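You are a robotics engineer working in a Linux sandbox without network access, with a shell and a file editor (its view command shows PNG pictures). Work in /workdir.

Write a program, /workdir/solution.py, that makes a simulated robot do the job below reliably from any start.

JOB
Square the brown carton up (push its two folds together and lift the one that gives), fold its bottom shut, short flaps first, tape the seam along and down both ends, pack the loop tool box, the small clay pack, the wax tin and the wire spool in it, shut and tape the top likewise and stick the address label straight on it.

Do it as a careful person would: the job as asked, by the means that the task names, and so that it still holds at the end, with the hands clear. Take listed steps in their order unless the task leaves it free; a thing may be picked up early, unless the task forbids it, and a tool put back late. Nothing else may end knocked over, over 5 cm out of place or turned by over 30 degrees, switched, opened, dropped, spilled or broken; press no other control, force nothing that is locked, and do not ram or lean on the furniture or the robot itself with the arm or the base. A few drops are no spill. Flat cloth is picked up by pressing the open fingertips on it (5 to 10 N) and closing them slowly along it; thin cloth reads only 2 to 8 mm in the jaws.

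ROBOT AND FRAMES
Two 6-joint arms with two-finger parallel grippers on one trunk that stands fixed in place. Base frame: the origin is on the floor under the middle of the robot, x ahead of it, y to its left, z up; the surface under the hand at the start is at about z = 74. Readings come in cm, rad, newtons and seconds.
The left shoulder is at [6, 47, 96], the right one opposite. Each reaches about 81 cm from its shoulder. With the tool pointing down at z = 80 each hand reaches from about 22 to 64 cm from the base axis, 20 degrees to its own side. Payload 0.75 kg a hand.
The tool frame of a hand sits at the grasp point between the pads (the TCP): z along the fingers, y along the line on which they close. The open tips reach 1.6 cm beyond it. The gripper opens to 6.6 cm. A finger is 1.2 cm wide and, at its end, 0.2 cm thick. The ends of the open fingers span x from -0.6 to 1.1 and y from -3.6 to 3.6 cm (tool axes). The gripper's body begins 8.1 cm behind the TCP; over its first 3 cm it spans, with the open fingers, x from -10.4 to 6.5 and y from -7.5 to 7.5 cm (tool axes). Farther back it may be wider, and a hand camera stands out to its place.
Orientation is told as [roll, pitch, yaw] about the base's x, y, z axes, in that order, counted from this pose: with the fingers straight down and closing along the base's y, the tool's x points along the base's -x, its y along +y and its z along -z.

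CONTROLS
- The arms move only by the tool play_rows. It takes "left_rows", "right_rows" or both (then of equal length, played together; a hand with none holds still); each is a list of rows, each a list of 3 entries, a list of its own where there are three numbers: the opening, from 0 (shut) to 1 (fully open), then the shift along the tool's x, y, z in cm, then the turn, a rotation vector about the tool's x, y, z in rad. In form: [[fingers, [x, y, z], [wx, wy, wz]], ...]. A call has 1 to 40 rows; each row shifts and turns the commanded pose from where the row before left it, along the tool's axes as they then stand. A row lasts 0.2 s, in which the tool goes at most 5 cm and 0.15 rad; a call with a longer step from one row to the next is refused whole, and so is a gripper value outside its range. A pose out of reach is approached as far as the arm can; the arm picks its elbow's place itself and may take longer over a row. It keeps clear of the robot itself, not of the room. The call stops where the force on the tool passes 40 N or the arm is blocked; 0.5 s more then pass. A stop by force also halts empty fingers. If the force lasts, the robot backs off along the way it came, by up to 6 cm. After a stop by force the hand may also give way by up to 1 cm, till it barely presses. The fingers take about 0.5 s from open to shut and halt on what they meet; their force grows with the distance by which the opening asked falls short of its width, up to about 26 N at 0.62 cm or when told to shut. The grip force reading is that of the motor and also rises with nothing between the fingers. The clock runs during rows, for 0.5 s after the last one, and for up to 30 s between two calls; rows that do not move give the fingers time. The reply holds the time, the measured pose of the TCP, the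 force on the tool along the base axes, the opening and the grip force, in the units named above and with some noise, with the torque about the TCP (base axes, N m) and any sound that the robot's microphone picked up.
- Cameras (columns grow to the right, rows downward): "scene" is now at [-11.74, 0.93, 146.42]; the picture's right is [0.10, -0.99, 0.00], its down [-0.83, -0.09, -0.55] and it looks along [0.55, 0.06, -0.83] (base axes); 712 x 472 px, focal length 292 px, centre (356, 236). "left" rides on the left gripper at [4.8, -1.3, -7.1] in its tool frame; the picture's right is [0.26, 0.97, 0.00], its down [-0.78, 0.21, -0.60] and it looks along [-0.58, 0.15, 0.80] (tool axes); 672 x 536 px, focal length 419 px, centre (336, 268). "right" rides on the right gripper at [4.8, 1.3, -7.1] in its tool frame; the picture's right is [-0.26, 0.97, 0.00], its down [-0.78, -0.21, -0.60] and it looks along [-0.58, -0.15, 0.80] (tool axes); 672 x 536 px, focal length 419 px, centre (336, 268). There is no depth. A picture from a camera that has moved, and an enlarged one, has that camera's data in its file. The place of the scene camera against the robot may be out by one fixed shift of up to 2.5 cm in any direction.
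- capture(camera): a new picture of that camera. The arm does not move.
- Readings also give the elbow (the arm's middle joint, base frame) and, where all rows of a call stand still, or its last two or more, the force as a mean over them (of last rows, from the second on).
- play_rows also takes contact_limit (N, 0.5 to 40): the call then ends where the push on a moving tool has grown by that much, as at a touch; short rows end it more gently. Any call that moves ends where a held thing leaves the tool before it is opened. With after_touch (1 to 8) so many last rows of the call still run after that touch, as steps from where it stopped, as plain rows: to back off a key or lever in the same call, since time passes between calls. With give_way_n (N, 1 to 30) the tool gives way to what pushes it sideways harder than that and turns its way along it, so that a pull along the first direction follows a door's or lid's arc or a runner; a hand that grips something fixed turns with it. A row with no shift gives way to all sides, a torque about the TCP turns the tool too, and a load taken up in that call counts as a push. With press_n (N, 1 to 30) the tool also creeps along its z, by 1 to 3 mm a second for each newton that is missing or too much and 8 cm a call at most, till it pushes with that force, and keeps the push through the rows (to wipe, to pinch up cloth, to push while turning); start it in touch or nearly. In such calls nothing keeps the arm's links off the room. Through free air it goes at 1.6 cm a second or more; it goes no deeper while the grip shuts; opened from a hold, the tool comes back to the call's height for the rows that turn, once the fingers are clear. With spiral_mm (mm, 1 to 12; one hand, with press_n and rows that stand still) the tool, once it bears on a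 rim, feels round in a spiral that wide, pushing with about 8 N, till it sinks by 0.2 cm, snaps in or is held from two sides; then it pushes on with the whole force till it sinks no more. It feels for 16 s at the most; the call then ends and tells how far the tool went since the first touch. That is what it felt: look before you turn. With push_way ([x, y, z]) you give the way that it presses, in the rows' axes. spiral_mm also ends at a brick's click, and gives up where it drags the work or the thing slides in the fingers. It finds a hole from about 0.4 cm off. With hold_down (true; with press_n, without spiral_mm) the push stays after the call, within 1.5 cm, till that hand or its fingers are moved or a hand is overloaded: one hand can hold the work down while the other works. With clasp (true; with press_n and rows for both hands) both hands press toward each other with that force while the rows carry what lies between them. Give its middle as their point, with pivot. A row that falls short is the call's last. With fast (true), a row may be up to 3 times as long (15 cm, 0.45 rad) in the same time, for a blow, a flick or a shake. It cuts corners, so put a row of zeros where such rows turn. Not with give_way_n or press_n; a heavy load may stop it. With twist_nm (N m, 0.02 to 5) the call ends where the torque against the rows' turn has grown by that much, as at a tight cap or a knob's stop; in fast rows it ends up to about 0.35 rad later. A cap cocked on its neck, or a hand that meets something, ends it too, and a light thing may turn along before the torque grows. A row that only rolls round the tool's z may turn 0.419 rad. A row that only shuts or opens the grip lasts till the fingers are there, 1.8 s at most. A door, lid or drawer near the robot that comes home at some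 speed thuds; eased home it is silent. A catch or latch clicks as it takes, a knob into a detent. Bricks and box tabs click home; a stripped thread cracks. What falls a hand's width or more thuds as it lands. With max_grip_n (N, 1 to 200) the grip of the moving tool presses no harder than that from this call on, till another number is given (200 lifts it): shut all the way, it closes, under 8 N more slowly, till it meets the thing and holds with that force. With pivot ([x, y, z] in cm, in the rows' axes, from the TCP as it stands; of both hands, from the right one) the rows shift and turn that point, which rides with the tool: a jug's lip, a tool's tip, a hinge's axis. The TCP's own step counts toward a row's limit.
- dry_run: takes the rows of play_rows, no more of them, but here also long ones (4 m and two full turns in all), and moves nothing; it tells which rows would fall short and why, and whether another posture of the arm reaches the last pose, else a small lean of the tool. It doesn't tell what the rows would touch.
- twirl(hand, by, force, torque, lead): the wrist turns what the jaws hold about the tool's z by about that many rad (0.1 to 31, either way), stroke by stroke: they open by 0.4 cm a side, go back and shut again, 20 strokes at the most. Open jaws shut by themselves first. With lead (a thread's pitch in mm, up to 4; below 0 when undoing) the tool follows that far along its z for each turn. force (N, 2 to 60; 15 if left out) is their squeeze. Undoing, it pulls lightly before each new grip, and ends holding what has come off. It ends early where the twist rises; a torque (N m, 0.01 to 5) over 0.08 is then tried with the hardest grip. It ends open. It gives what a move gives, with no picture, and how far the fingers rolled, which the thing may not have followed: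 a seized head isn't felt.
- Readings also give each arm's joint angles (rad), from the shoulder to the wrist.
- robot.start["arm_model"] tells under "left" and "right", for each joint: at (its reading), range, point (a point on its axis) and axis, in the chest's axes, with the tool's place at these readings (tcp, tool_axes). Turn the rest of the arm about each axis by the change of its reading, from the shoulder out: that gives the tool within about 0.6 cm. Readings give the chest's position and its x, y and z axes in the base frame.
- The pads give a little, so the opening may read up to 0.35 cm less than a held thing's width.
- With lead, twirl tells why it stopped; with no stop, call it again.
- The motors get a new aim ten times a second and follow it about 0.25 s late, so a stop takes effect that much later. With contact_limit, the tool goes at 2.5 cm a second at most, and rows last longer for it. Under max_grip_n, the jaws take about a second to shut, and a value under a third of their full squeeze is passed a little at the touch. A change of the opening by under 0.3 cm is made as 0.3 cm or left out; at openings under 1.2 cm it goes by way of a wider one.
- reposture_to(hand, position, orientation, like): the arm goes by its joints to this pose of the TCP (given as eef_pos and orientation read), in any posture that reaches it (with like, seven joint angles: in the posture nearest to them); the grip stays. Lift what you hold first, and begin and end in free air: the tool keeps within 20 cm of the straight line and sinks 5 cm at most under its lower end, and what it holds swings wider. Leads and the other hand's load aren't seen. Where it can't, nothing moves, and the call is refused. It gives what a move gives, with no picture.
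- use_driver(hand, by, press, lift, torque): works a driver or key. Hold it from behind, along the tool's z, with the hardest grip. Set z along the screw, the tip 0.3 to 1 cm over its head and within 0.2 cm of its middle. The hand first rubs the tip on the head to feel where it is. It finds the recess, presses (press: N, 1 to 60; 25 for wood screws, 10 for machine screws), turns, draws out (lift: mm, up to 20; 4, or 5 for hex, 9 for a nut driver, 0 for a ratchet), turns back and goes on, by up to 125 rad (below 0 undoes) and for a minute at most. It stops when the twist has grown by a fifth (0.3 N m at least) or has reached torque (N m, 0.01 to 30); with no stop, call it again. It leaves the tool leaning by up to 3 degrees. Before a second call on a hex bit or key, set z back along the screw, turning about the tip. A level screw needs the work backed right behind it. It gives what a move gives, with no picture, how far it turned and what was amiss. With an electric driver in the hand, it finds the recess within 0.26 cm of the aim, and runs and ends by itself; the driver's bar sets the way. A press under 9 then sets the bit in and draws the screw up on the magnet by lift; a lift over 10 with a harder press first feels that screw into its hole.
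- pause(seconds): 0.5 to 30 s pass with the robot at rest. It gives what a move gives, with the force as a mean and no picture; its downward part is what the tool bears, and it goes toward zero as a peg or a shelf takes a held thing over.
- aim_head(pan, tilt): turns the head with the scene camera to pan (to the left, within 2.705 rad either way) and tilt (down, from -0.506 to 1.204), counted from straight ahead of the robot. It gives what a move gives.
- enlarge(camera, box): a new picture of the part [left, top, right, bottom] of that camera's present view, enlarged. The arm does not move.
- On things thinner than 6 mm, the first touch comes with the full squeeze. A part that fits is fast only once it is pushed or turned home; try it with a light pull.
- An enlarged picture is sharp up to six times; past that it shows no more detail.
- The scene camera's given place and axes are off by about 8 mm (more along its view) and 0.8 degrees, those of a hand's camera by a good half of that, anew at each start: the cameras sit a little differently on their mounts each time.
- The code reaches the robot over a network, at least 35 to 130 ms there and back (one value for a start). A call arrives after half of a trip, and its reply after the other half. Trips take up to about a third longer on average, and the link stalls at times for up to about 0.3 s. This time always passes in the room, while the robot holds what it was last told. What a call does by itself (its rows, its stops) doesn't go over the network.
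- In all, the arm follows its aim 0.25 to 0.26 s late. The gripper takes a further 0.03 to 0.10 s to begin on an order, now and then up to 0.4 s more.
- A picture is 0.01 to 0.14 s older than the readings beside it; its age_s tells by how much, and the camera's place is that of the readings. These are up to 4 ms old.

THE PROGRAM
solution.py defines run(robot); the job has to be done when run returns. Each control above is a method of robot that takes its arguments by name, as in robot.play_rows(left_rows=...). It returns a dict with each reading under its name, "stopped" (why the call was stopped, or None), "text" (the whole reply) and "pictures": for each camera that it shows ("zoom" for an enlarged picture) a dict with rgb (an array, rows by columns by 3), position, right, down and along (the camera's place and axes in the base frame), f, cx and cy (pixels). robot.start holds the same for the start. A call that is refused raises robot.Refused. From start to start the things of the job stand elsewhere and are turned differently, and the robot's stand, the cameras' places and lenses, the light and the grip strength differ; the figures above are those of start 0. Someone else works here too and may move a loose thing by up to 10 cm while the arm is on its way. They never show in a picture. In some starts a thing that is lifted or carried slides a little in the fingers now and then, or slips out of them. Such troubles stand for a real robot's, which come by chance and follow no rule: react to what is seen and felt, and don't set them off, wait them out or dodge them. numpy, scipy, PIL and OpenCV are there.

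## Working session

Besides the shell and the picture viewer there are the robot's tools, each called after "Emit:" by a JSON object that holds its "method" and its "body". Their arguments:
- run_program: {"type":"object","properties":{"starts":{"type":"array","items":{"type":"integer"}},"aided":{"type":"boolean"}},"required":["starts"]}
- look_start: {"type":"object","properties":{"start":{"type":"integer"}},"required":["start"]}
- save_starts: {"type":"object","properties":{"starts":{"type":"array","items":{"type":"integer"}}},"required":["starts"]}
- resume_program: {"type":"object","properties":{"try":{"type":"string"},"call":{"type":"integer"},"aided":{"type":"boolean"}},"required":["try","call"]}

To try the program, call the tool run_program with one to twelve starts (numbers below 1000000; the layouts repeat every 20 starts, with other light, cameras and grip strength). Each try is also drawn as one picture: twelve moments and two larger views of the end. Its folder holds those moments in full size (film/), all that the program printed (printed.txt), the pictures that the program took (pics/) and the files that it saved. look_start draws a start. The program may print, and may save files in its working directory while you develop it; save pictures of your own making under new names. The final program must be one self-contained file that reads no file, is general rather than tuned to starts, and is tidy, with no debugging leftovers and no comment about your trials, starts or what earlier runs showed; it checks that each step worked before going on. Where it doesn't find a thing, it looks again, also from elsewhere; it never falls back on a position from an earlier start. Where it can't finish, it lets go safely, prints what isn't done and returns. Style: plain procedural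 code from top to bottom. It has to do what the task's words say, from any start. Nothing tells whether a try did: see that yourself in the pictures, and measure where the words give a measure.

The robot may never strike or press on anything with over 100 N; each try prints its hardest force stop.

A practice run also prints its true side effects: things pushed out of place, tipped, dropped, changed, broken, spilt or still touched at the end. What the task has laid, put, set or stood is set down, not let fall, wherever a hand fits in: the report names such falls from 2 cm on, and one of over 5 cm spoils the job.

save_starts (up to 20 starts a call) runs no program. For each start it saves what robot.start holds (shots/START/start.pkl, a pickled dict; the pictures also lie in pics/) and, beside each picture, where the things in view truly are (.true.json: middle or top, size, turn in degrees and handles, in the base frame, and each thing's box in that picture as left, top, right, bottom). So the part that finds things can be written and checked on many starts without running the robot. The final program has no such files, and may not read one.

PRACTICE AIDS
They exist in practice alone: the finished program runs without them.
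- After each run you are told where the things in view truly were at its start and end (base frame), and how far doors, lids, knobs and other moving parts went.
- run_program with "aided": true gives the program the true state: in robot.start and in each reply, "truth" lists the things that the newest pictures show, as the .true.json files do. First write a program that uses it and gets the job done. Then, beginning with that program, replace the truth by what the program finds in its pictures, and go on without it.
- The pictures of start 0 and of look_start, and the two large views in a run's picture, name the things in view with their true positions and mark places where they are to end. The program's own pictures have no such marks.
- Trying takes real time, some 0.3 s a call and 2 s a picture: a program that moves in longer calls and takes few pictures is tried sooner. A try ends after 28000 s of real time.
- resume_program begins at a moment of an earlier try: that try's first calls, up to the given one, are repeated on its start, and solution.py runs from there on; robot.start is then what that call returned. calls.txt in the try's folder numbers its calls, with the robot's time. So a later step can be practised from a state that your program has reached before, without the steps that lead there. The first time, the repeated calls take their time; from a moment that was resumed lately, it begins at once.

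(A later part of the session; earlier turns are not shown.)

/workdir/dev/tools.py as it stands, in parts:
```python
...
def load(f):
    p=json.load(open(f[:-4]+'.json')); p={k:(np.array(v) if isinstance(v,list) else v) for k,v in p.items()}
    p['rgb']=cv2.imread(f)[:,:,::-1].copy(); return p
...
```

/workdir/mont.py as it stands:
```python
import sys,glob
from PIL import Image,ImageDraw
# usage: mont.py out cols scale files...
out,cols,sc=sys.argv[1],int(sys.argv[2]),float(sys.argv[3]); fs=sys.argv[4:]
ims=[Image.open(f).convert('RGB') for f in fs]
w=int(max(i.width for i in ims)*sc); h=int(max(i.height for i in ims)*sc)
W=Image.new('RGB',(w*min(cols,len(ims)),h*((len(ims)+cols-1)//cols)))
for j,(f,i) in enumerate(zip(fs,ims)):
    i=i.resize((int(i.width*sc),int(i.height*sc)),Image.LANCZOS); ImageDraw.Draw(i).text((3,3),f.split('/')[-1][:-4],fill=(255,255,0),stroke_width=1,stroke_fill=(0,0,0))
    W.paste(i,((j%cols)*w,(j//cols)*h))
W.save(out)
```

```bash
cd /workdir && ls dev runs | head -80
```

```text
dev:
__pycache__
base0.py
dbg.py
exp_gun1.py
exp_sq1.py
fitflat.py
fitjoint.py
kin.py
layouts.py
lib0.py
motion.py
motion_old.py
tools.py
vision.py

runs:
002_start1
003_start0
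004_start0
005_start0
006_start0
007_start0
008_start0
009_start0
010_start0
011_start0
012_start0
013_start3
014_start23
014_start3
015_start0
015_start16
015_start6
016_start6
017_start6
018_start6
019_start6
020_start6
021_start6
022_start6
023_start6
024_start6
025_start6
```

```bash
cd /workdir && cat dev/motion.py && cat dev/dbg.py && cat solution.py && cat see.sh
```

```text
import re

import cv2
import numpy as np
from scipy.ndimage import map_coordinates
from scipy.optimize import least_squares
from scipy.spatial.transform import Rotation as Rot

HANDS = ('left', 'right')
TABLE = 74.0
UP = np.array([0.0, 0.0, 1.0])
DOWN = np.diag([-1.0, 1.0, -1.0])
SHOULDER = {'left': np.array([6.0, 47.0, 96.0]), 'right': np.array([6.0, -47.0, 96.0])}
SIGN = {'left': -1, 'right': 1}
Q_LOW = np.array([-3.054, -1.815, 0.035, -3.054, -1.8326, -3.054])
Q_HIGH = np.array([3.054, 1.2217, 3.1067, 3.054, 2.199, 3.054])
HAND_LENGTH = 19.97
TIP = np.array([0.25, 0.0, 1.56])
STIFFNESS = np.array([43.0, 265.0, 227.0, 10.4, 37.1, 10.4])
SAG = np.radians([0.0, 0.19, 0.075, 0.55, 0.25, 0.0])
FRICTION = np.radians([0.17, 0.35, 0.25, 0.26, 0.22, 0.18])
LOAD_FRICTION = np.radians([0.0, 0.085, 0.06, 0.0, 0.0, 0.0])
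S = {}


class Failure(Exception):
    pass


# ---------------------------------------------------------------- geometry

def vec(*v):
    return np.array(v, float)


def unit(v):
    return np.asarray(v, float) / np.linalg.norm(v)


def turn(v):
    return Rot.from_rotvec(np.asarray(v, float)).as_matrix()


def rotvec(R):
    return Rot.from_matrix(R).as_rotvec()


def cos_sin(degrees):
    return np.cos(np.radians(degrees)), np.sin(np.radians(degrees))


def rx(degrees):
    c, s = cos_sin(degrees)
    return np.array([[1, 0, 0], [0, c, -s], [0, s, c]])


def ry(degrees):
    c, s = cos_sin(degrees)
    return np.array([[c, 0, s], [0, 1, 0], [-s, 0, c]])


def rz(degrees):
    c, s = cos_sin(degrees)
    return np.array([[c, -s, 0], [s, c, 0], [0, 0, 1]])


def axes(z, x=None, y=None):
    """The rotation with the given z axis whose x (or y) axis is nearest to the given one."""
    z = unit(z)
    if x is None:
        x = np.cross(y, z)
    x = unit(np.asarray(x, float) - z * np.dot(x, z))
    return np.stack([x, np.cross(z, x), z], 1)


# ---------------------------------------------------------------- the arms

def links(hand, q):
    """Joint axes, elbow, wrist and the tool's axes."""
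    s, d = SIGN[hand], np.degrees(q)
    upper = rz(s * d[0]) @ ry(d[1])
    fore = upper @ ry(d[2])
    rolled = fore @ rz(s * d[3])
    R = rolled @ ry(d[4]) @ rz(s * d[5])
    elbow = SHOULDER[hand] + upper @ vec(6, 0, 30)
    hinges = np.array([s * UP, upper[:, 1], upper[:, 1], s * fore[:, 2], rolled[:, 1], s * R[:, 2]])
    return hinges, elbow, elbow + 30 * fore[:, 2], R


def fk(hand, q):
    _, _, wrist, R = links(hand, q)
    return wrist + HAND_LENGTH * R[:, 2], R


def ik(hand, p, R, flip=1):
    """Joint angles for a pose, with the wrist bent to the side given by flip."""
    s = SIGN[hand]
    w = np.asarray(p) - HAND_LENGTH * R[:, 2] - SHOULDER[hand]
    upper, kink = np.hypot(6, 30), np.arctan2(6, 30)
    c = np.clip((w @ w - upper ** 2 - 900) / (60 * upper), -1, 1)
    bend = np.arccos(c)
    q0 = np.arctan2(w[1], w[0])
    q1 = np.arctan2(np.hypot(w[0], w[1]), w[2]) - np.arctan2(30 * np.sin(bend), upper + 30 * c) - kink
    M = (rz(np.degrees(q0)) @ ry(np.degrees(q1 + bend + kink))).T @ R
    return vec(s * q0, q1, bend + kink, s * np.arctan2(flip * M[1, 2], flip * M[0, 2]),
               flip * np.arccos(np.clip(M[2, 2], -1, 1)), s * np.arctan2(flip * M[2, 1], -flip * M[2, 0]))


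def slack(q):
    """How far a posture is from the joints' ends, the stretched arm and the straight wrist."""
    return min((q - Q_LOW).min(), (Q_HIGH - q).min(), q[2] - 0.45, abs(q[4]) - 0.15, 2.0 - q[4])


def leverage(hand, q, point):
    """Rows: the torque in N m at each joint for 1 N at the point."""
    hinges, elbow, wrist, _ = links(hand, q)
    roots = np.array([SHOULDER[hand], SHOULDER[hand], elbow, elbow, wrist, wrist])
    return np.cross(hinges, point - roots) / 100


def weight(hand, q):
    """The torque of the arm's own weight at each joint."""
    _, elbow, wrist, R = links(hand, q)
    parts = ((2, 7.8, 0.35 * SHOULDER[hand] + 0.65 * elbow), (3, 2.9, 0.6 * elbow + 0.4 * wrist),
             (4, 3.9, 0.2 * elbow + 0.8 * wrist), (6, 7.8, wrist + R @ vec(-1, 0, 9)))
    return -sum(load * leverage(hand, q, centre)[:, 2] * (np.arange(6) < last) for last, load, centre in parts)


def note(reply):
    S['read'].update({key: value for key, value in reply.items() if key != 'pictures'})
    return reply


def read_pose(hand):
    r = S['read']
    return np.array(r[hand + '_eef_pos']), Rot.from_euler('xyz', r[hand + '_orientation']).as_matrix() @ DOWN


def read_joints(hand):
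    return np.delete(S['read'][hand + '_joint angles'], 2)


def joints(hand):
    return read_joints(hand) + S[hand]['offset']


def pose(hand):
    return fk(hand, joints(hand))


def tip(hand):
    p, R = pose(hand)
    return p + R @ TIP


def width(hand):
    return S['read'][hand + '_width']


def force(hand):
    return np.array(S['read'][hand + '_contact_force'])


def begin(robot):
    S.clear()
    S['read'] = {}
    note(robot.start)
    for hand in HANDS:
        S[hand] = dict(offset=np.zeros(6), mount=np.zeros(6), grip=1.0, load=None, sent=read_pose(hand))
        rest(hand)


def rest(hand):
    """Takes the place where the arm stands for its aim."""
    S[hand].update(aim=pose(hand), q=joints(hand), way=np.zeros(6), trim=np.zeros(6))


def command(hand, q):
    """The pose to ask for so that the soft, rubbing joints come to rest at q."""
    arm = S[hand]
    arm['way'] = np.clip(arm['way'] + (q - arm['q']) / 0.004, -1, 1)
    arm['q'] = q
    torque = weight(hand, q)
    lead = arm['way'] * (FRICTION + LOAD_FRICTION * np.abs(torque)) - SAG * torque + arm['trim']
    if arm['load'] is not None:
        p, R = fk(hand, q)
        lead = lead + arm['load'][0] * leverage(hand, q, p + R @ arm['load'][1])[:, 2] / STIFFNESS
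    return fk(hand, q - arm['offset'] + lead)


def swing(robot, hand, p, R, flip=1):
    """Goes to a pose by the joints, through free air."""
    arm, q = S[hand], ik(hand, p, R, flip)
    arm['trim'] = np.zeros(6)
    sent = command(hand, q)
    reply = note(robot.reposture_to(hand=hand, position=sent[0].tolist(), like=np.insert(q, 2, 0).tolist(),
                                    orientation=Rot.from_matrix(sent[1] @ DOWN).as_euler('xyz').tolist()))
    arm.update(aim=(np.array(p, float), R), sent=sent)
    if reply['stopped']:
        arm['sent'] = read_pose(hand)
        rest(hand)
    return reply


def line(a, b, step=2.0, angle=0.1, count=None):
    w = rotvec(a[1].T @ b[1])
    if count is None:
        count = int(max(1, np.ceil(np.linalg.norm(b[0] - a[0]) / step), np.ceil(np.linalg.norm(w) / angle)))
    return [(a[0] + (b[0] - a[0]) * t, a[1] @ turn(w * t)) for t in np.arange(1, count + 1) / count]


def play(robot, paths, **options):
    """Leads the hands along lists of poses, in step with each other."""
    count = max(len(path) for path in paths.values())
    trail = {hand: [S[hand]['sent']] for hand in paths}
    for k in range(count):
        goal = {}
        for hand, path in paths.items():
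            arm = S[hand]
            arm['aim'] = path[min(k, len(path) - 1)]
            goal[hand] = command(hand, ik(hand, *arm['aim'], np.sign(arm['q'][4])))
        pieces = max(len(line(trail[hand][-1], goal[hand], 4.8, 0.145)) for hand in paths)
        for hand in paths:
            trail[hand] += line(trail[hand][-1], goal[hand], count=pieces)
    for first in range(0, len(trail[hand]) - 1, 40):
        part = {hand: trail[hand][first:first + 41] for hand in paths}
        rows = {hand + '_rows': [[float(S[hand]['grip']), (a[1].T @ (b[0] - a[0])).tolist(), rotvec(a[1].T @ b[1]).tolist()]
                                 for a, b in zip(poses, poses[1:])] for hand, poses in part.items()}
        reply = note(robot.play_rows(**rows, **options))
        for hand in paths:
            S[hand]['sent'] = part[hand][-1]
            if reply['stopped']:
                S[hand]['sent'] = sent_after_stop(hand, part[hand], reply['stopped'])
                rest(hand)
        if reply['stopped']:
            break
    return reply


def sent_after_stop(hand, poses, why):
    row = re.search(r'row (\d+)', why)
    if not row or "row's line" not in why:
        return read_pose(hand)
    a, b = poses[int(row[1]) - 1:int(row[1]) + 1]
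    d = b[0] - a[0]
    t = (read_pose(hand)[0] - a[0]) @ d / max(d @ d, 1e-9)
    return a[0] + t * d, a[1] @ turn(rotvec(a[1].T @ b[1]) * np.clip(t, 0, 1))


def move(robot, hand, p=None, R=None, step=2.0, angle=0.1, **options):
    a = S[hand]['aim']
    b = (a[0] if p is None else np.array(p, float), a[1] if R is None else R)
    return play(robot, {hand: line(a, b, step, angle)}, **options)


def shift(robot, hand, d, **options):
    return move(robot, hand, S[hand]['aim'][0] + np.asarray(d, float), **options)


def grip(robot, hand, opening, rows=2, **options):
    S[hand]['grip'] = opening
    return play(robot, {hand: [S[hand]['aim']] * rows}, **options)


def settle(robot, *hands, within=0.15, times=3):
    """Trims the commands till the hands stand at their aims."""
    for _ in range(times):
        off = [h for h in hands if np.linalg.norm(pose(h)[0] - S[h]['aim'][0]) > within]
        if not off:
            break
        for hand in off:
            arm = S[hand]
            error = arm['q'] - joints(hand)
            worth = np.abs(error) > 0.0015
            arm['way'] = np.where(worth, np.sign(error), arm['way'])
            arm['trim'] = arm['trim'] + error * worth
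        play(robot, {hand: [S[hand]['aim']] * 2 for hand in off})
import pickle,json,os,sys,traceback
import numpy as np
from vision import *
np.set_printoptions(precision=2,suppress=True,linewidth=200)
class Counter:
    def __init__(s,robot,n=0): s._r=robot; s.n=n; s.start=robot.start; s.Refused=robot.Refused
    def __getattr__(s,name):
        f=getattr(s._r,name)
        def g(**k):
            s.n+=1
            r=f(**k)
            if 'truth' in r: T.clear(); T.update({t['name']:t for t in r['truth']}); TT.update(T)
            if r.get('stopped'): log(f'  [{s.n}] STOP',r['stopped'][:150])
            extra=[l for l in r['text'].split('\n') if l and not l.startswith(('left_','right_','time_s','chest','head pan','right joints','left joints','stopped','stops so','taken')) and 'times; it has' not in l and 'the force is the mean' not in l]
            if extra and name!='dry_run': log(f'  [{s.n}] TEXT',extra)
            return r
        return g
T={}; TT={}
_log=[None]
def log(*a):
    if _log[0] is None: _log[0]=open('log.txt','w')
    print(*a,file=_log[0],flush=True)
def st(tag,*hands):
    for h in hands or HANDS:
        p,R=pose(h); a=S[h]['aim']
        log(tag,h[0],'tip',tip(h).round(1),'e',(p-a[0]).round(1),'er',np.degrees(rotvec(R@a[1].T)).round(0),'F',force(h).round(0),'w',width(h),'q',joints(h).round(1))
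def snap(robot,tag,P=None,h=25,cam='scene'):
    p=close_up(robot,np.array(P,float),h) if cam=='scene' and P is not None else take(robot,cam)
    keep(p,f'{robot.n:04d}_{tag}')
    return p
def keep(p,name):
    os.makedirs('s',exist_ok=True)
    cv2.imwrite(f's/{name}.png',p['rgb'][:,:,::-1]); pickle.dump(({k:v for k,v in p.items() if k!='rgb'},dict(T)),open(f's/{name}.pkl','wb'))
def fetch(f):
    p,t=pickle.load(open(f[:-4]+'.pkl','rb')); p['rgb']=cv2.imread(f)[:,:,::-1].copy(); p['T']=t; return p
def angles(tag):
    d={''.join(w[0] for w in n[13:].replace(' flap','').split()):t['now'] for n,t in T.items() if 'now' in t and 'carton' in n}
    c=T.get('brown carton inside')
    log(tag,' '.join(f'{k}={d[k]:.0f}' for k in sorted(d,key=lambda k:k[::-1])), (c['top'],c['yaw']) if c else '')
def drive(robot,stages):
    resumed=robot.start.get('time_s',1)!=0
    if resumed:
        src,name=open('/workdir/resume.txt').read().split()[:2]
        n,state,t,tt=pickle.load(open(f'/workdir/runs/{src}/ck_{name}.pkl','rb'))
        robot=Counter(robot,n); S.clear(); S.update(state); T.update(t); TT.update(tt)
        names=[s.__name__ for s in stages]
        stages=stages[names.index(name)+1:]
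    else:
        robot=Counter(robot); begin(robot); T.update({t['name']:t for t in robot.start.get('truth',[])}); TT.update(T)
    try:
        for s in stages:
            s(robot)
            pickle.dump((robot.n,S,T,TT),open(f'ck_{s.__name__}.pkl','wb'))
            log('== done',s.__name__,'call',robot.n,'t',S['read']['time_s'])
    except Exception:
        log(traceback.format_exc()); print('EXC',traceback.format_exc()[-300:])
import sys; sys.path.insert(0,'/workdir/dev')
from dbg import *
def at(t,R): return np.asarray(t,float)-R@TIP
def lean(d,a,x): return axes(np.sin(np.radians(a))*np.asarray(d)-np.cos(np.radians(a))*UP,x=x)
G=vec(1.0,.3,0)
def calib(robot): pass
def drag(robot): pass
def sq1(robot): pass
def sq2(robot):
    C,e,H,L=S['C'],S['e'],S['H'],S['L']
    def arc(a,t,d=0,dz=0):
        R=lean(-e,t,e); c,s=cos_sin(a); return H+(15*c-d)*e+(15*s+.6+dz)*UP-R@vec(-.4,0,.3),R
    play(robot,{'right':line(S['right']['aim'],arc(103,-22,0,-1.0),step=.5,angle=.06)})
    move(robot,'left',S['left']['aim'][0]-5*e+7*UP); shift(robot,'left',-8*e+14*UP)
    play(robot,{'right':[arc(a,-22,0,np.interp(a,[103,135],[-1.0,-.6])) for a in np.linspace(103,135,9)[1:]]}); take(robot,'scene'); angles(135); st('','right')
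    play(robot,{'right':[arc(a,-22,-.3,0) for a in np.linspace(135,70,14)[1:]]})
    shift(robot,'right',3*e+12*UP); swing(robot,'right',PARK['right'],DOWN); snap(robot,'b',C+5*UP,25); angles('rest')
    for n in T:
        if 'carton' in n: log(n,{k:v for k,v in T[n].items() if k in('centre','axis','pivot','yaw','tilt')})
def stand(robot):
    t=T['brown carton back bottom flap']; e=S['e']; n=S['n']
    P=np.array(t['centre'])+G-1.2*n
    R0=axes(rz(-35)@n,y=UP)
    log([ (ik('left',P,R,f).round(2),slack(ik('left',P,R,f))) for R in (R0,R0@rz(180)) for f in (1,-1)])
    Ra=turn(-e*np.pi/2); yaw=0-np.degrees(np.arctan2(e[1],e[0]))
    for R in (R0,R0@rz(180)):
        for s in np.linspace(0,1,5):
            Q=rz(yaw*s)@turn(-e*np.pi/2*s); p=P+(vec(36,3,96.2)-P)*s+8*np.sin(np.pi*s)*UP; log(s,(Q@R)[:,2],ik('left',p,Q@R))
def run(robot): drive(robot,[calib,drag,sq1,sq2,stand])
#!/bin/bash
# see.sh [cols] [scale] [glob] : log + montage of newest run
d=$(ls -d /workdir/runs/* | sort -V | tail -1); echo $d; cat $d/log.txt | cut -c1-260 | tail -${TAIL:-70}
python3 /workdir/mont.py /workdir/v/a.png ${1:-3} ${2:-0.7} $d/s/${3:-*}.png
```

```bash
cd /workdir && cat dev/vision.py
```

```text
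from motion import *

LENGTH, WIDTH, WALL, SHORT_WALL, FLAP, BOARD = 22.0, 15.0, 9.6, 8.8, 7.62, 0.35
LENS = {'left': vec(4.8, -1.3, -7.1), 'right': vec(4.8, 1.3, -7.1)}
FACING = {'left': axes([-0.58, 0.15, 0.8], x=[0.26, 0.97, 0]), 'right': axes([-0.58, -0.15, 0.8], x=[-0.26, 0.97, 0])}
PARK = {'left': vec(25, 55, 110), 'right': vec(25, -55, 110)}


# ---------------------------------------------------------------- pictures

def camera_pose(camera, shot, offset=None, mount=None):
    """Where a camera truly was for a picture, given the errors of the joints and of its mount."""
    place, R = shot['position'], axes(shot['along'], x=shot['right'])
    mount = S[camera]['mount'] if mount is None else mount
    if camera == 'scene':
        return place + mount[:3], turn(mount[3:]) @ R
    offset = S[camera]['offset'] if offset is None else offset
    (p0, R0), (p1, R1) = shot['tool'], fk(camera, shot['joints'] + offset)
    return p1 + R1 @ (R0.T @ (place - p0) + mount[:3]), R1 @ turn(mount[3:]) @ R0.T @ R


def take(robot, camera, box=None):
    if box is None:
        shot = dict(note(robot.capture(camera=camera))['pictures'][camera])
    else:
        shot = dict(note(robot.enlarge(camera=camera, box=box))['pictures']['zoom'])
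    if camera in HANDS:
        shot.update(tool=read_pose(camera), joints=read_joints(camera))
    shot['pose'] = camera_pose(camera, shot)
    return shot


def project(shot, points, at=None):
    place, R = shot['pose'] if at is None else at
    d = (np.asarray(points, float) - place) @ R
    return shot['f'] * d[..., :2] / d[..., 2:] + vec(shot['cx'], shot['cy'])


def close_up(robot, centre, radius):
    """An enlarged picture of the scene camera round a point."""
    whole = S['overview']
    u, v = project(whole, centre)
    r = radius * whole['f'] / ((centre - whole['pose'][0]) @ whole['pose'][1][:, 2])
    rows, columns = whole['rgb'].shape[:2]
    box = np.clip([u - 1.5 * r, v - r, u + 1.5 * r, v + r], 0, [columns, rows, columns, rows])
    return take(robot, 'scene', [int(b) for b in box])


def plan_view(shot, z, centre, radius, scale):
    """The picture as if all lay at height z and was seen from above; rows run along x, columns along y."""
    steps = np.arange(-radius, radius, 1 / scale)
    x, y = np.meshgrid(centre[0] + steps, centre[1] + steps, indexing='ij')
    uv = project(shot, np.stack([x, y, np.full_like(x, z)], -1)).astype(np.float32) - 0.5
    return cv2.remap(shot['rgb'], uv[..., 0], uv[..., 1], cv2.INTER_LINEAR).astype(np.float32), x, y


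def brownness(rgb):
    """High on card, near zero on the grey table and the black robot."""
    return (rgb[..., 0] - rgb[..., 2]) / (rgb.sum(-1) + 40)


def find_edges(shot, channel, points, along, inward, reach, at=None, least=0.06):
    """Seeks the step in a channel across each point of a model's edges: image points, normals, found."""
    uv = project(shot, points, at)
    tangent = project(shot, points + 0.1 * along, at) - uv
    normal = tangent[:, ::-1] * vec(-1, 1) / np.linalg.norm(tangent, axis=1, keepdims=True)
    normal *= -np.sign(((project(shot, points + 0.1 * inward, at) - uv) * normal).sum(1, keepdims=True))
    steps = np.arange(-reach - 2, reach + 2.01, 0.25)
    probes = uv[:, None] + steps[None, :, None] * normal[:, None] - 0.5
    values = map_coordinates(channel, [probes[..., 1], probes[..., 0]], order=1, cval=np.nan)
    steps = steps[4:-4]
    fall = np.nan_to_num(values[:, :-8] - values[:, 8:]) * (1 - 0.3 * np.abs(steps) / reach)
    peak = fall.max(1, keepdims=True)
    near = np.clip(fall.argmax(1)[:, None] + np.arange(-4, 5), 0, len(steps) - 1)
    share = np.maximum(np.take_along_axis(fall, near, 1) - 0.5 * peak, 0) + 1e-9
    return uv + normal * ((steps[near] * share).sum(1) / share.sum(1))[:, None], normal, peak[:, 0] > least


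def edge_points(edges, spacing=1.2):
    """Points, directions and inward directions along edges given as (from, to, inward)."""
    rows = []
    for a, b, inward in np.array(edges, float):
        count = max(2, int(np.linalg.norm(b - a) / spacing))
        rows += [(a + (b - a) * t, unit(b - a), inward) for t in np.arange(1, count + 1) / (count + 1)]
    return np.array(rows).transpose(1, 0, 2)


# ---------------------------------------------------------------- the flat carton and the calibration

def flat_model(place):
    """The edges of the flaps that lie on top of the flat carton at (x, y, yaw) of its middle."""
    edges, half, slot = [], (LENGTH + WIDTH) / 2, 0.27
    for s in (1, -1):
        for a, b, root, za, zb in ((WIDTH - half + slot, half - slot, WALL / 2, 1.22, 1.22),
                                   (slot - half, WIDTH - half - slot, SHORT_WALL / 2, 0.71, 1.21)):
            near, far = s * root, s * (root + FLAP)
            edges += [((a, near, za), (a, far, za), (1, 0, 0)), ((b, near, zb), (b, far, zb), (-1, 0, 0)),
                      ((a, far, za), (b, far, zb), (0, -s, 0))]
    points, along, inward = edge_points(edges) @ rz(place[2]).T
    return points + vec(place[0], place[1], TABLE), along, inward


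def spot_flat(shot, guess=(42, -15, -90), radius=45, turns=90):
    """The rough (x, y, yaw) of the flat carton in a picture, or None."""
    view, x, y = plan_view(shot, TABLE + 1, guess, radius, 2)
    seen = view.sum(-1) > 60
    if seen.sum() < 3000:
        return None
    brown = cv2.GaussianBlur(brownness(view), (0, 0), 1)
    score = (seen * np.clip((brown - np.percentile(brown[seen], 15) - 0.08) / 0.03, -1, 1)).astype(np.float32)
    u, v = np.meshgrid(*[np.arange(-26, 26.1, 0.5)] * 2, indexing='ij')
    best = (0, None)
    for yaw in guess[2] + np.arange(-turns, turns, 2):
        c, s = cos_sin(yaw)
        out = np.maximum(np.abs(c * u + s * v) - (LENGTH + WIDTH) / 2, np.abs(c * v - s * u) - WALL / 2 - FLAP)
        shape = ((out < 0) * 1.0 - (out >= 0) * (out < 3)).astype(np.float32)
        match = cv2.filter2D(score, -1, shape, borderType=cv2.BORDER_CONSTANT)
        k = np.unravel_index(match.argmax(), match.shape)
        if match[k] > best[0]:
            best = (match[k], vec(x[k], y[k], yaw))
    return best[1] if best[0] > 2000 else None


def redness(shot):
    return (shot['rgb'][..., 0].astype(np.float32) - shot['rgb'][..., 2]) / 300


def flat_sighting(shot, rough):
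    """Matches the flat carton's edges in a picture from a camera whose place is only roughly known."""
    rough = spot_flat(shot, rough, 32, 14)
    if rough is None:
        return None
    model, (place, R), x = flat_model(rough), shot['pose'], np.zeros(6)
    for reach in (16, 10, 6, 4, 3, 3):
        uv, normal, found = find_edges(shot, redness(shot), *model, reach, (place + x[:3], turn(x[3:] / 30) @ R))

        def misfit(x):
            return ((project(shot, model[0], (place + x[:3], turn(x[3:] / 30) @ R)) - uv) * normal).sum(1)
        x = least_squares(lambda x: np.r_[misfit(x)[found], x * (1 if reach > 8 else 0.1)], x, loss='cauchy', f_scale=max(0.3, reach / 8)).x
    found &= np.abs(misfit(x)) < 1
    return (uv, normal, found) if found.sum() > 60 else None


def viewpoints(hand, centre, count):
    """Reachable poses from which a hand's camera sees a point, with the wrist in many postures."""
    dice, pool = np.random.default_rng(0), []
    for _ in range(1500):
        sight = unit([dice.uniform(-0.6, 0.8), dice.uniform(-0.3, 1.2) * SIGN[hand], -1])
        R = axes(sight, x=[0.3, 1, 0.1]) @ rz(dice.uniform(0, 360)) @ rx(-9) @ FACING[hand].T
        p = centre - sight * dice.uniform(32, 42) - R @ LENS[hand]
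        q = ik(hand, p, R)
        if p[2] > TABLE + 20 and 22 < p[0] < 52 and slack(q) > 0.15 and q[4] < 1.7 and abs(q[3]) < 1.6 and abs(q[5]) < 2.5:
            pool.append((q, p, R))
    chosen = pool[:1]
    while len(chosen) < count:
        chosen.append(max(pool, key=lambda a: min(np.linalg.norm((a[0] - b[0]) * vec(2, 2, 1, 1, 2, 1)) for b in chosen)))
    return [(p, R) for _, p, R in sorted(chosen, key=lambda a: a[0][5])]


def gather_views(robot, rough):
    centre = vec(rough[0], rough[1], TABLE + 1)
    views = [('scene', close_up(robot, centre, 21))]
    for hand in HANDS:
        for p, R in viewpoints(hand, centre, 9):
            try:
                swing(robot, hand, p, R)
            except robot.Refused:
                continue
            note(robot.pause(seconds=0.5))
            views.append((hand, take(robot, hand)))
        swing(robot, hand, PARK[hand], DOWN)
    return views


def fit_errors(views, rough):
    """The errors of the joints and cameras, and the flat carton's place, that best explain the views."""
    def unpack(y):
        errors = {'scene': dict(mount=np.r_[1.5 * y[24:27], np.radians(0.6) * y[27:30]])}
        for hand, z in zip(HANDS, (y[:12], y[12:24])):
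            errors[hand] = dict(offset=np.radians([0.7, 0.4, 0.4, 3, 3, 3]) * z[:6],
                                mount=np.r_[FACING[hand] @ (vec(0.3, 0.3, 0.8) * z[6:9]), np.radians(0.3) * z[9:]])
        return errors, rough + vec(3, 3, 5) * y[30:]

    def distances(y):
        errors, place = unpack(y)
        points = flat_model(place)[0]
        return [((project(shot, points, camera_pose(camera, shot, **errors[camera])) - seen[0]) * seen[1]).sum(1)[seen[2]]
                if seen else np.zeros(0) for (camera, shot), seen in zip(views, sightings)]

    def misfit(y, scale):
        d = np.concatenate(distances(y))
        return np.r_[y, np.sign(d) * scale * np.sqrt(np.log1p((d / scale) ** 2)) / 5]

    sightings, y = [flat_sighting(shot, rough) for _, shot in views], np.zeros(33)
    for scale in (40, 8, 3):
        y = least_squares(misfit, y, args=(scale,), ftol=1e-4).x
    for reach in (8, 4):
        errors, place = unpack(y)
        sightings = [find_edges(shot, redness(shot), *flat_model(place), reach, camera_pose(camera, shot, **errors[camera]))
                     for camera, shot in views]
        y = least_squares(misfit, y, args=(reach / 3,), ftol=1e-4).x
    matched = [camera for (camera, _), d in zip(views, distances(y)) if (np.abs(d) < 2.5).sum() > 50]
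    S['fit'] = [np.median(np.abs(d)).round(1) if len(d) else None for d in distances(y)]
    return (*unpack(y), 'scene' in matched and min(matched.count(hand) for hand in HANDS) >= 5)


def calibrate(robot):
    """Finds the errors of both arms and all three cameras from views of the flat carton; gives its place."""
    S['scene'] = dict(mount=np.zeros(6))
    for hand in HANDS:
        swing(robot, hand, PARK[hand], DOWN)
    note(robot.aim_head(pan=-0.05, tilt=0.85))
    for _ in range(3):
        S['overview'] = take(robot, 'scene')
        rough = spot_flat(S['overview'])
        if rough is None:
            continue
        errors, place, good = fit_errors(gather_views(robot, rough), rough)
        if good:
            for camera in errors:
                S[camera].update(errors[camera])
            S['overview']['pose'] = camera_pose('scene', S['overview'])
            for hand in HANDS:
                swing(robot, hand, PARK[hand], DOWN)
            return place
    raise Failure('the flat carton was not found')
```

View /workdir/start0/pics/000_scene.png

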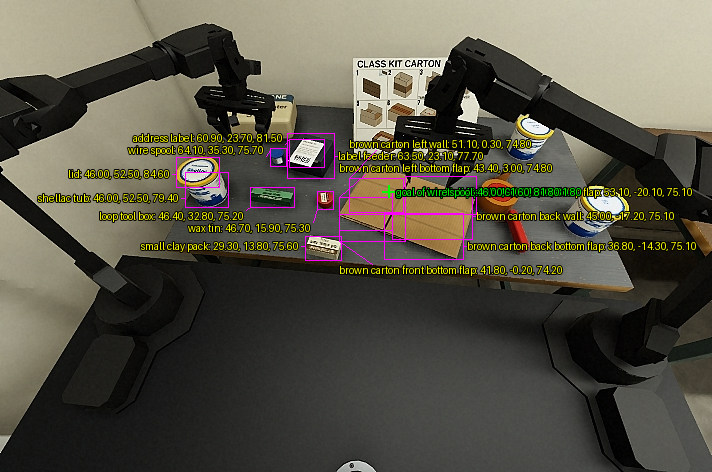

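```bash
cd /workdir && cat dev/exp_gun1.py; cat dev/exp_sq1.py | head -60; cat runs/025_start6/log.txt; ls runs/025_start6 runs/025_start6/s; cat shots/6/pics/*scene*.true.json | python3 -c "
import json,sys
d=json.load(sys.stdin)
for t in (d if isinstance(d,list) else d.get('things',d)): print({k:v for k,v in t.items() if k!='box'})
"
```

```text
import sys; sys.path.insert(0,'/workdir/dev')
from dbg import *
ROLLER=vec(-18.8,-3.73,-0.7)
def gunpose(c,lean,travel=vec(-1,0,0)):
    z=np.cross(travel,UP); a=np.radians(lean)
    R=axes(z,x=UP*np.cos(a)+travel*np.sin(a))
    return np.array(c)-R@ROLLER,R
def park(robot):
    swing(robot,'right',[30,-50,105],DOWN); swing(robot,'left',[30,50,105],DOWN)
    note(robot.aim_head(pan=-0.15,tilt=0.8))
def pick(robot):
    R=rz(10.5)@DOWN
    P=vec(44.8,-40.5,76.4)
    move(robot,'right',P+[0,0,12],R); settle(robot,'right',P+[0,0,10],R)
    move(robot,'right',S['aim']['right'][0]*[1,1,0]+[0,0,76.2],step=1.5); st('down','right')
    grip(robot,'right',0,4); st('shut','right')
    snap(robot,'shut',cam='right')
    p0,R0=S['aim']['right']
    nose=vec(-19.5,-3.73,2.3); N=p0+R0@nose; path=[]
    for t in np.linspace(0,1,13)[1:]:
        R=R0@ry(-0*t)
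        R=rz(-10.5*t)@turn(R0[:,0]*np.radians(-90*t))@R0
        R=ry(55*min(1,t*1.3))@R
        path.append((N+[0,0,1.0*min(1,3*t)+8*max(0,t-.6)/.4]-R@nose,R))
        log(path[-1][0],ik('right',*path[-1]))
    full=[]; a=S['aim']['right']
    for b in path: full+=line(a,b,4.5,.145); a=b
    play(robot,{'right':full[:len(full)//2]}); snap(robot,'half',[52,-40,85],20)
    play(robot,{'right':full[len(full)//2:]}); snap(robot,'up',[52,-40,85],20)
    p,R=gunpose([48,-20,88],10)
    move(robot,'right',p,R); st('hang','right')
    snap(robot,'hang',cam='right'); snap(robot,'hang',[48,-20,100],20)
def hold(robot):
    S['grip']['left']=0
    move(robot,'left',[48,8,90],rx(-30)@DOWN)
    move(robot,'left',[48,1,80])
    shift(robot,'left',[0,0,-6],step=.4,contact_limit=8); st('hold','left')
    shift(robot,'left',[0,0,-1]); st('hold','left')
def tape(robot):
    for lean in (10,-25,45):
        move(robot,'right',*gunpose([53,-16,84],lean))
        shift(robot,'right',[0,0,-10],step=.4,contact_limit=8)
        shift(robot,'right',[0,0,-1.5]); st('touch','right')
        snap(robot,'touch',[53,-16,77],6)
        shift(robot,'right',[-6,0,0],step=.5); st('pull','right')
        snap(robot,'pull',[47,-16,77],6)
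        shift(robot,'right',[0,0,6],step=.5); st('lift','right')
        snap(robot,'lift',[50,-16,78],9)
def run(robot): drive(robot,[park,pick,hold,tape])
import sys; sys.path.insert(0,'/workdir/dev')
from dbg import *
def park(robot):
    swing(robot,'right',[30,-40,100],DOWN); swing(robot,'left',[35,30,100],DOWN)
    note(robot.aim_head(pan=-0.1,tilt=0.85))
V=[44,-16,80]
def square(robot):
    a=np.radians(-91); e=vec(np.cos(a),np.sin(a),0); n=np.cross(UP,e); c=vec(45.1,-12.6,74)
    RL=axes(e*np.sin(.5)+n*.3-UP*np.cos(.5),y=n); RR=axes(-e*np.sin(.5)-UP*np.cos(.5),y=-n)
    tipL=c-13*e; tipR=c+28*e
    PL=tipL-RL@vec(.25,0,1.6); PR=tipR-RR@vec(.25,0,1.6)
    log(ik('left',PL,RL),ik('right',PR,RR))
    S['grip']={'left':.7,'right':.7}
    play(robot,{'left':line(S['aim']['left'],(PL+[0,0,5],RL)),'right':line(S['aim']['right'],(PR+[0,0,5],RR))})
    for h in HANDS:
        shift(robot,h,[0,0,-8],step=.4,contact_limit=8); st('table',h)
        shift(robot,h,[0,0,.2])
    snap(robot,'down',V,20)
    shift(robot,'left',e*1.2,step=.5); st('l','left')
    shift(robot,'right',-e*6,step=.3,contact_limit=10); st('r')
    snap(robot,'push',V,20); angles('push')
    p0=S['aim']['right'][0]-e*.5
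    for d in (10,20,35,50,70,90,105):
        t=np.radians(d)
        move(robot,'right',p0+15*(np.cos(t)-1)*e+UP*15*np.sin(t)*(1 if d<15 else .6)-e*(0 if d<15 else 1),step=.7); st(d,'right')
        snap(robot,f'a{d}',V,20); angles(d)
def back(robot):
    a=np.radians(-91); e=vec(np.cos(a),np.sin(a),0)
    shift(robot,'right',e*14,step=.7)
    snap(robot,'back',V,20); angles('back')
    note(robot.pause(seconds=10))
    snap(robot,'back',V,20); angles('back')
def run(robot): drive(robot,[park,square,back])
135 bb=0 fb=1 rb=0 bt=0 ft=1 rt=0 bw=46 lw=134 rw=134 ([31.7, -5.1, 81.9], -82.0)
 r tip [37.5 -7.2 83.9] e [ 0.1 -0.5  0.2] er [-0. -0. -0.] F [ -6. -11.   1.] w 5.0 q [ 1.   0.9  0.9 -0.3  1.7 -0.7]
rest bb=0 lb=0 bt=0 lt=0 bw=105 lw=75 ([31.7, -4.1, 81.8], -81.0)
brown carton {'centre': [35.8, -3.4, 74.2], 'yaw': -81.0, 'tilt': 0}
brown carton inside {'yaw': -81.0}
brown carton left wall {'centre': [34.4, 5.7, 81.7], 'axis': [-0.99, -0.15, 0.0], 'pivot': [34.7, 3.6, 88.9]}
brown carton left top flap {'centre': [42.6, 7.0, 81.7], 'axis': [-0.04, 0.26, -0.97], 'pivot': [38.8, 6.4, 81.7]}
brown carton left bottom flap {'centre': [26.3, 4.4, 81.7], 'axis': [0.04, -0.26, 0.97], 'pivot': [30.0, 5.0, 81.7]}
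brown carton back wall {'centre': [36.4, -7.3, 89.0], 'axis': [-0.99, -0.15, 0.0], 'pivot': [38.1, -18.1, 88.8]}
brown carton back top flap {'centre': [45.0, -5.9, 89.0], 'axis': [-0.15, 0.99, 0.0], 'pivot': [41.2, -6.5, 89.0]}
brown carton back bottom flap {'centre': [27.9, -8.6, 89.0], 'axis': [0.15, -0.99, 0.0], 'pivot': [31.7, -8.0, 89.0]}
== done sq2 call 112 t 147.7
[(array([ 1.49,  0.86,  1.54, -1.98,  1.22,  0.9 ]), np.float64(0.3649207906245776)), (array([ 1.49,  0.86,  1.54,  1.16, -1.22, -2.24]), np.float64(0.3649207906245776)), (array([ 1.49,  0.86,  1.54, -1.98,  1.22, -2.24]), np.float64(0.3649207906245776)), (array([ 1.49,  0.86,  1.54,  1.16, -1.22,  0.9 ]), np.float64(0.3649207906245776))]
0.0 [ 0.9  -0.44  0.  ] [ 1.49  0.86  1.54 -1.98  1.22  0.9 ]
0.25 [ 0.94 -0.13 -0.31] [ 1.47  0.67  1.36 -1.37  1.23  0.61]
0.5 [ 0.81  0.07 -0.58] [ 1.38  0.62  1.11 -0.97  1.4   0.59]
0.75 [ 0.65  0.1  -0.76] [ 1.27  0.57  1.1  -0.72  1.4   0.89]
1.0 [ 0.57  0.   -0.82] [ 1.17  0.46  1.37 -0.62  1.13  1.39]
0.0 [ 0.9  -0.44  0.  ] [ 1.49  0.86  1.54 -1.98  1.22 -2.24]
0.25 [ 0.94 -0.13 -0.31] [ 1.47  0.67  1.36 -1.37  1.23 -2.53]
0.5 [ 0.81  0.07 -0.58] [ 1.38  0.62  1.11 -0.97  1.4  -2.55]
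0.75 [ 0.65  0.1  -0.76] [ 1.27  0.57  1.1  -0.72  1.4  -2.25]
1.0 [ 0.57  0.   -0.82] [ 1.17  0.46  1.37 -0.62  1.13 -1.75]
== done stand call 112 t 147.7
runs/025_start6:
calls.txt
ck_sq2.pkl
ck_stand.pkl
film
film.png
log.txt
pics
printed.txt
s
solution.py

runs/025_start6/s:
0112_b.pkl
0112_b.png
{'name': 'brown carton', 'centre': [43.0, -10.7, 74.2], 'size': [22.0, 9.6, 0.4], 'yaw': -80.0, 'tilt': 0, 'foot_top_z': [74.0, 74.3]}
{'name': 'loop tool box', 'centre': [42.2, 18.3, 75.2], 'size': [13.0, 3.8, 2.4], 'yaw': 100.0, 'tilt': 0, 'foot_top_z': [74.0, 76.4]}
{'name': 'brown carton inside', 'top': [38.9, -11.4, 81.8], 'size': [20.8, 13.8], 'yaw': -80.0}
{'name': 'small clay pack', 'centre': [31.9, 14.1, 75.6], 'size': [9.0, 4.5, 3.2], 'yaw': -54.0, 'tilt': 0, 'foot_top_z': [74.0, 77.2]}
{'name': 'wax tin', 'centre': [39.5, 36.2, 75.3], 'size': [5.1, 5.1, 2.6], 'yaw': -137.0, 'tilt': 0, 'foot_top_z': [74.0, 76.6]}
{'name': 'wire spool', 'centre': [30.4, 30.6, 75.7], 'size': [4.8, 4.8, 3.4], 'yaw': 36.0, 'tilt': 0, 'foot_top_z': [74.0, 77.4]}
{'name': 'address label', 'centre': [55.0, 20.1, 81.5], 'size': [7.6, 11.4, 0.0], 'yaw': -83.0, 'tilt': 0, 'foot_top_z': [81.4, 81.6]}
{'name': 'brown carton left bottom flap', 'centre': [34.3, -8.7, 74.8], 'handles': [[31.8, -11.5, 74.9]], 'moves': 'turns', 'axis': [0.17, -0.98, 0.03], 'pivot': [38.0, -8.0, 74.8], 'now': 0.0, 'shut_open': [90.0, 0.0]}
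{'name': 'lid', 'centre': [41.0, 47.5, 84.6], 'size': [11.8, 11.8, 1.0], 'yaw': -90.0, 'tilt': 0, 'foot_top_z': [84.1, 85.1]}
{'name': 'brown carton front bottom flap', 'centre': [34.5, -12.2, 74.2], 'handles': [[31.0, -9.2, 74.2]], 'moves': 'turns', 'axis': [-0.17, 0.99, 0.0], 'pivot': [38.3, -11.5, 74.2], 'now': 0.0, 'shut_open': [90.0, 0.0]}
{'name': 'brown carton left wall', 'centre': [42.4, -7.2, 74.8], 'moves': 'turns', 'axis': [-0.99, -0.17, 0.0], 'pivot': [43.7, -14.6, 74.9], 'now': 2.0, 'shut_open': [90.0, 0.0]}
{'name': 'brown carton left top flap', 'centre': [50.5, -5.8, 74.8], 'handles': [[53.5, -5.3, 74.8]], 'moves': 'turns', 'axis': [-0.17, 0.98, -0.03], 'pivot': [46.8, -6.5, 74.8], 'now': 0.0, 'shut_open': [90.0, 0.0]}
{'name': 'brown carton front top flap', 'centre': [51.5, -9.2, 74.2], 'handles': [[54.4, -8.7, 74.2]], 'moves': 'turns', 'axis': [0.17, -0.99, 0.0], 'pivot': [47.7, -9.9, 74.2], 'now': 0.0, 'shut_open': [90.0, 0.0]}
{'name': 'shellac tub', 'centre': [41.0, 47.5, 79.4], 'size': [11.0, 11.0, 10.7], 'yaw': -90.0, 'tilt': 0, 'foot_top_z': [74.0, 84.7]}
{'name': 'brown carton back bottom flap', 'centre': [37.1, -27.0, 75.1], 'handles': [[34.8, -31.0, 75.1]], 'moves': 'turns', 'axis': [0.17, -0.99, 0.0], 'pivot': [40.8, -26.3, 75.1], 'now': 0.0, 'shut_open': [90.0, 0.0]}
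{'name': 'brown carton back wall', 'centre': [45.6, -25.5, 75.1], 'moves': 'turns', 'axis': [-0.99, -0.17, 0.0], 'pivot': [47.5, -36.3, 74.9], 'now': 178.0, 'shut_open': [90.0, 0.0]}
```

View /workdir/runs/025_start6/s/0112_b.png

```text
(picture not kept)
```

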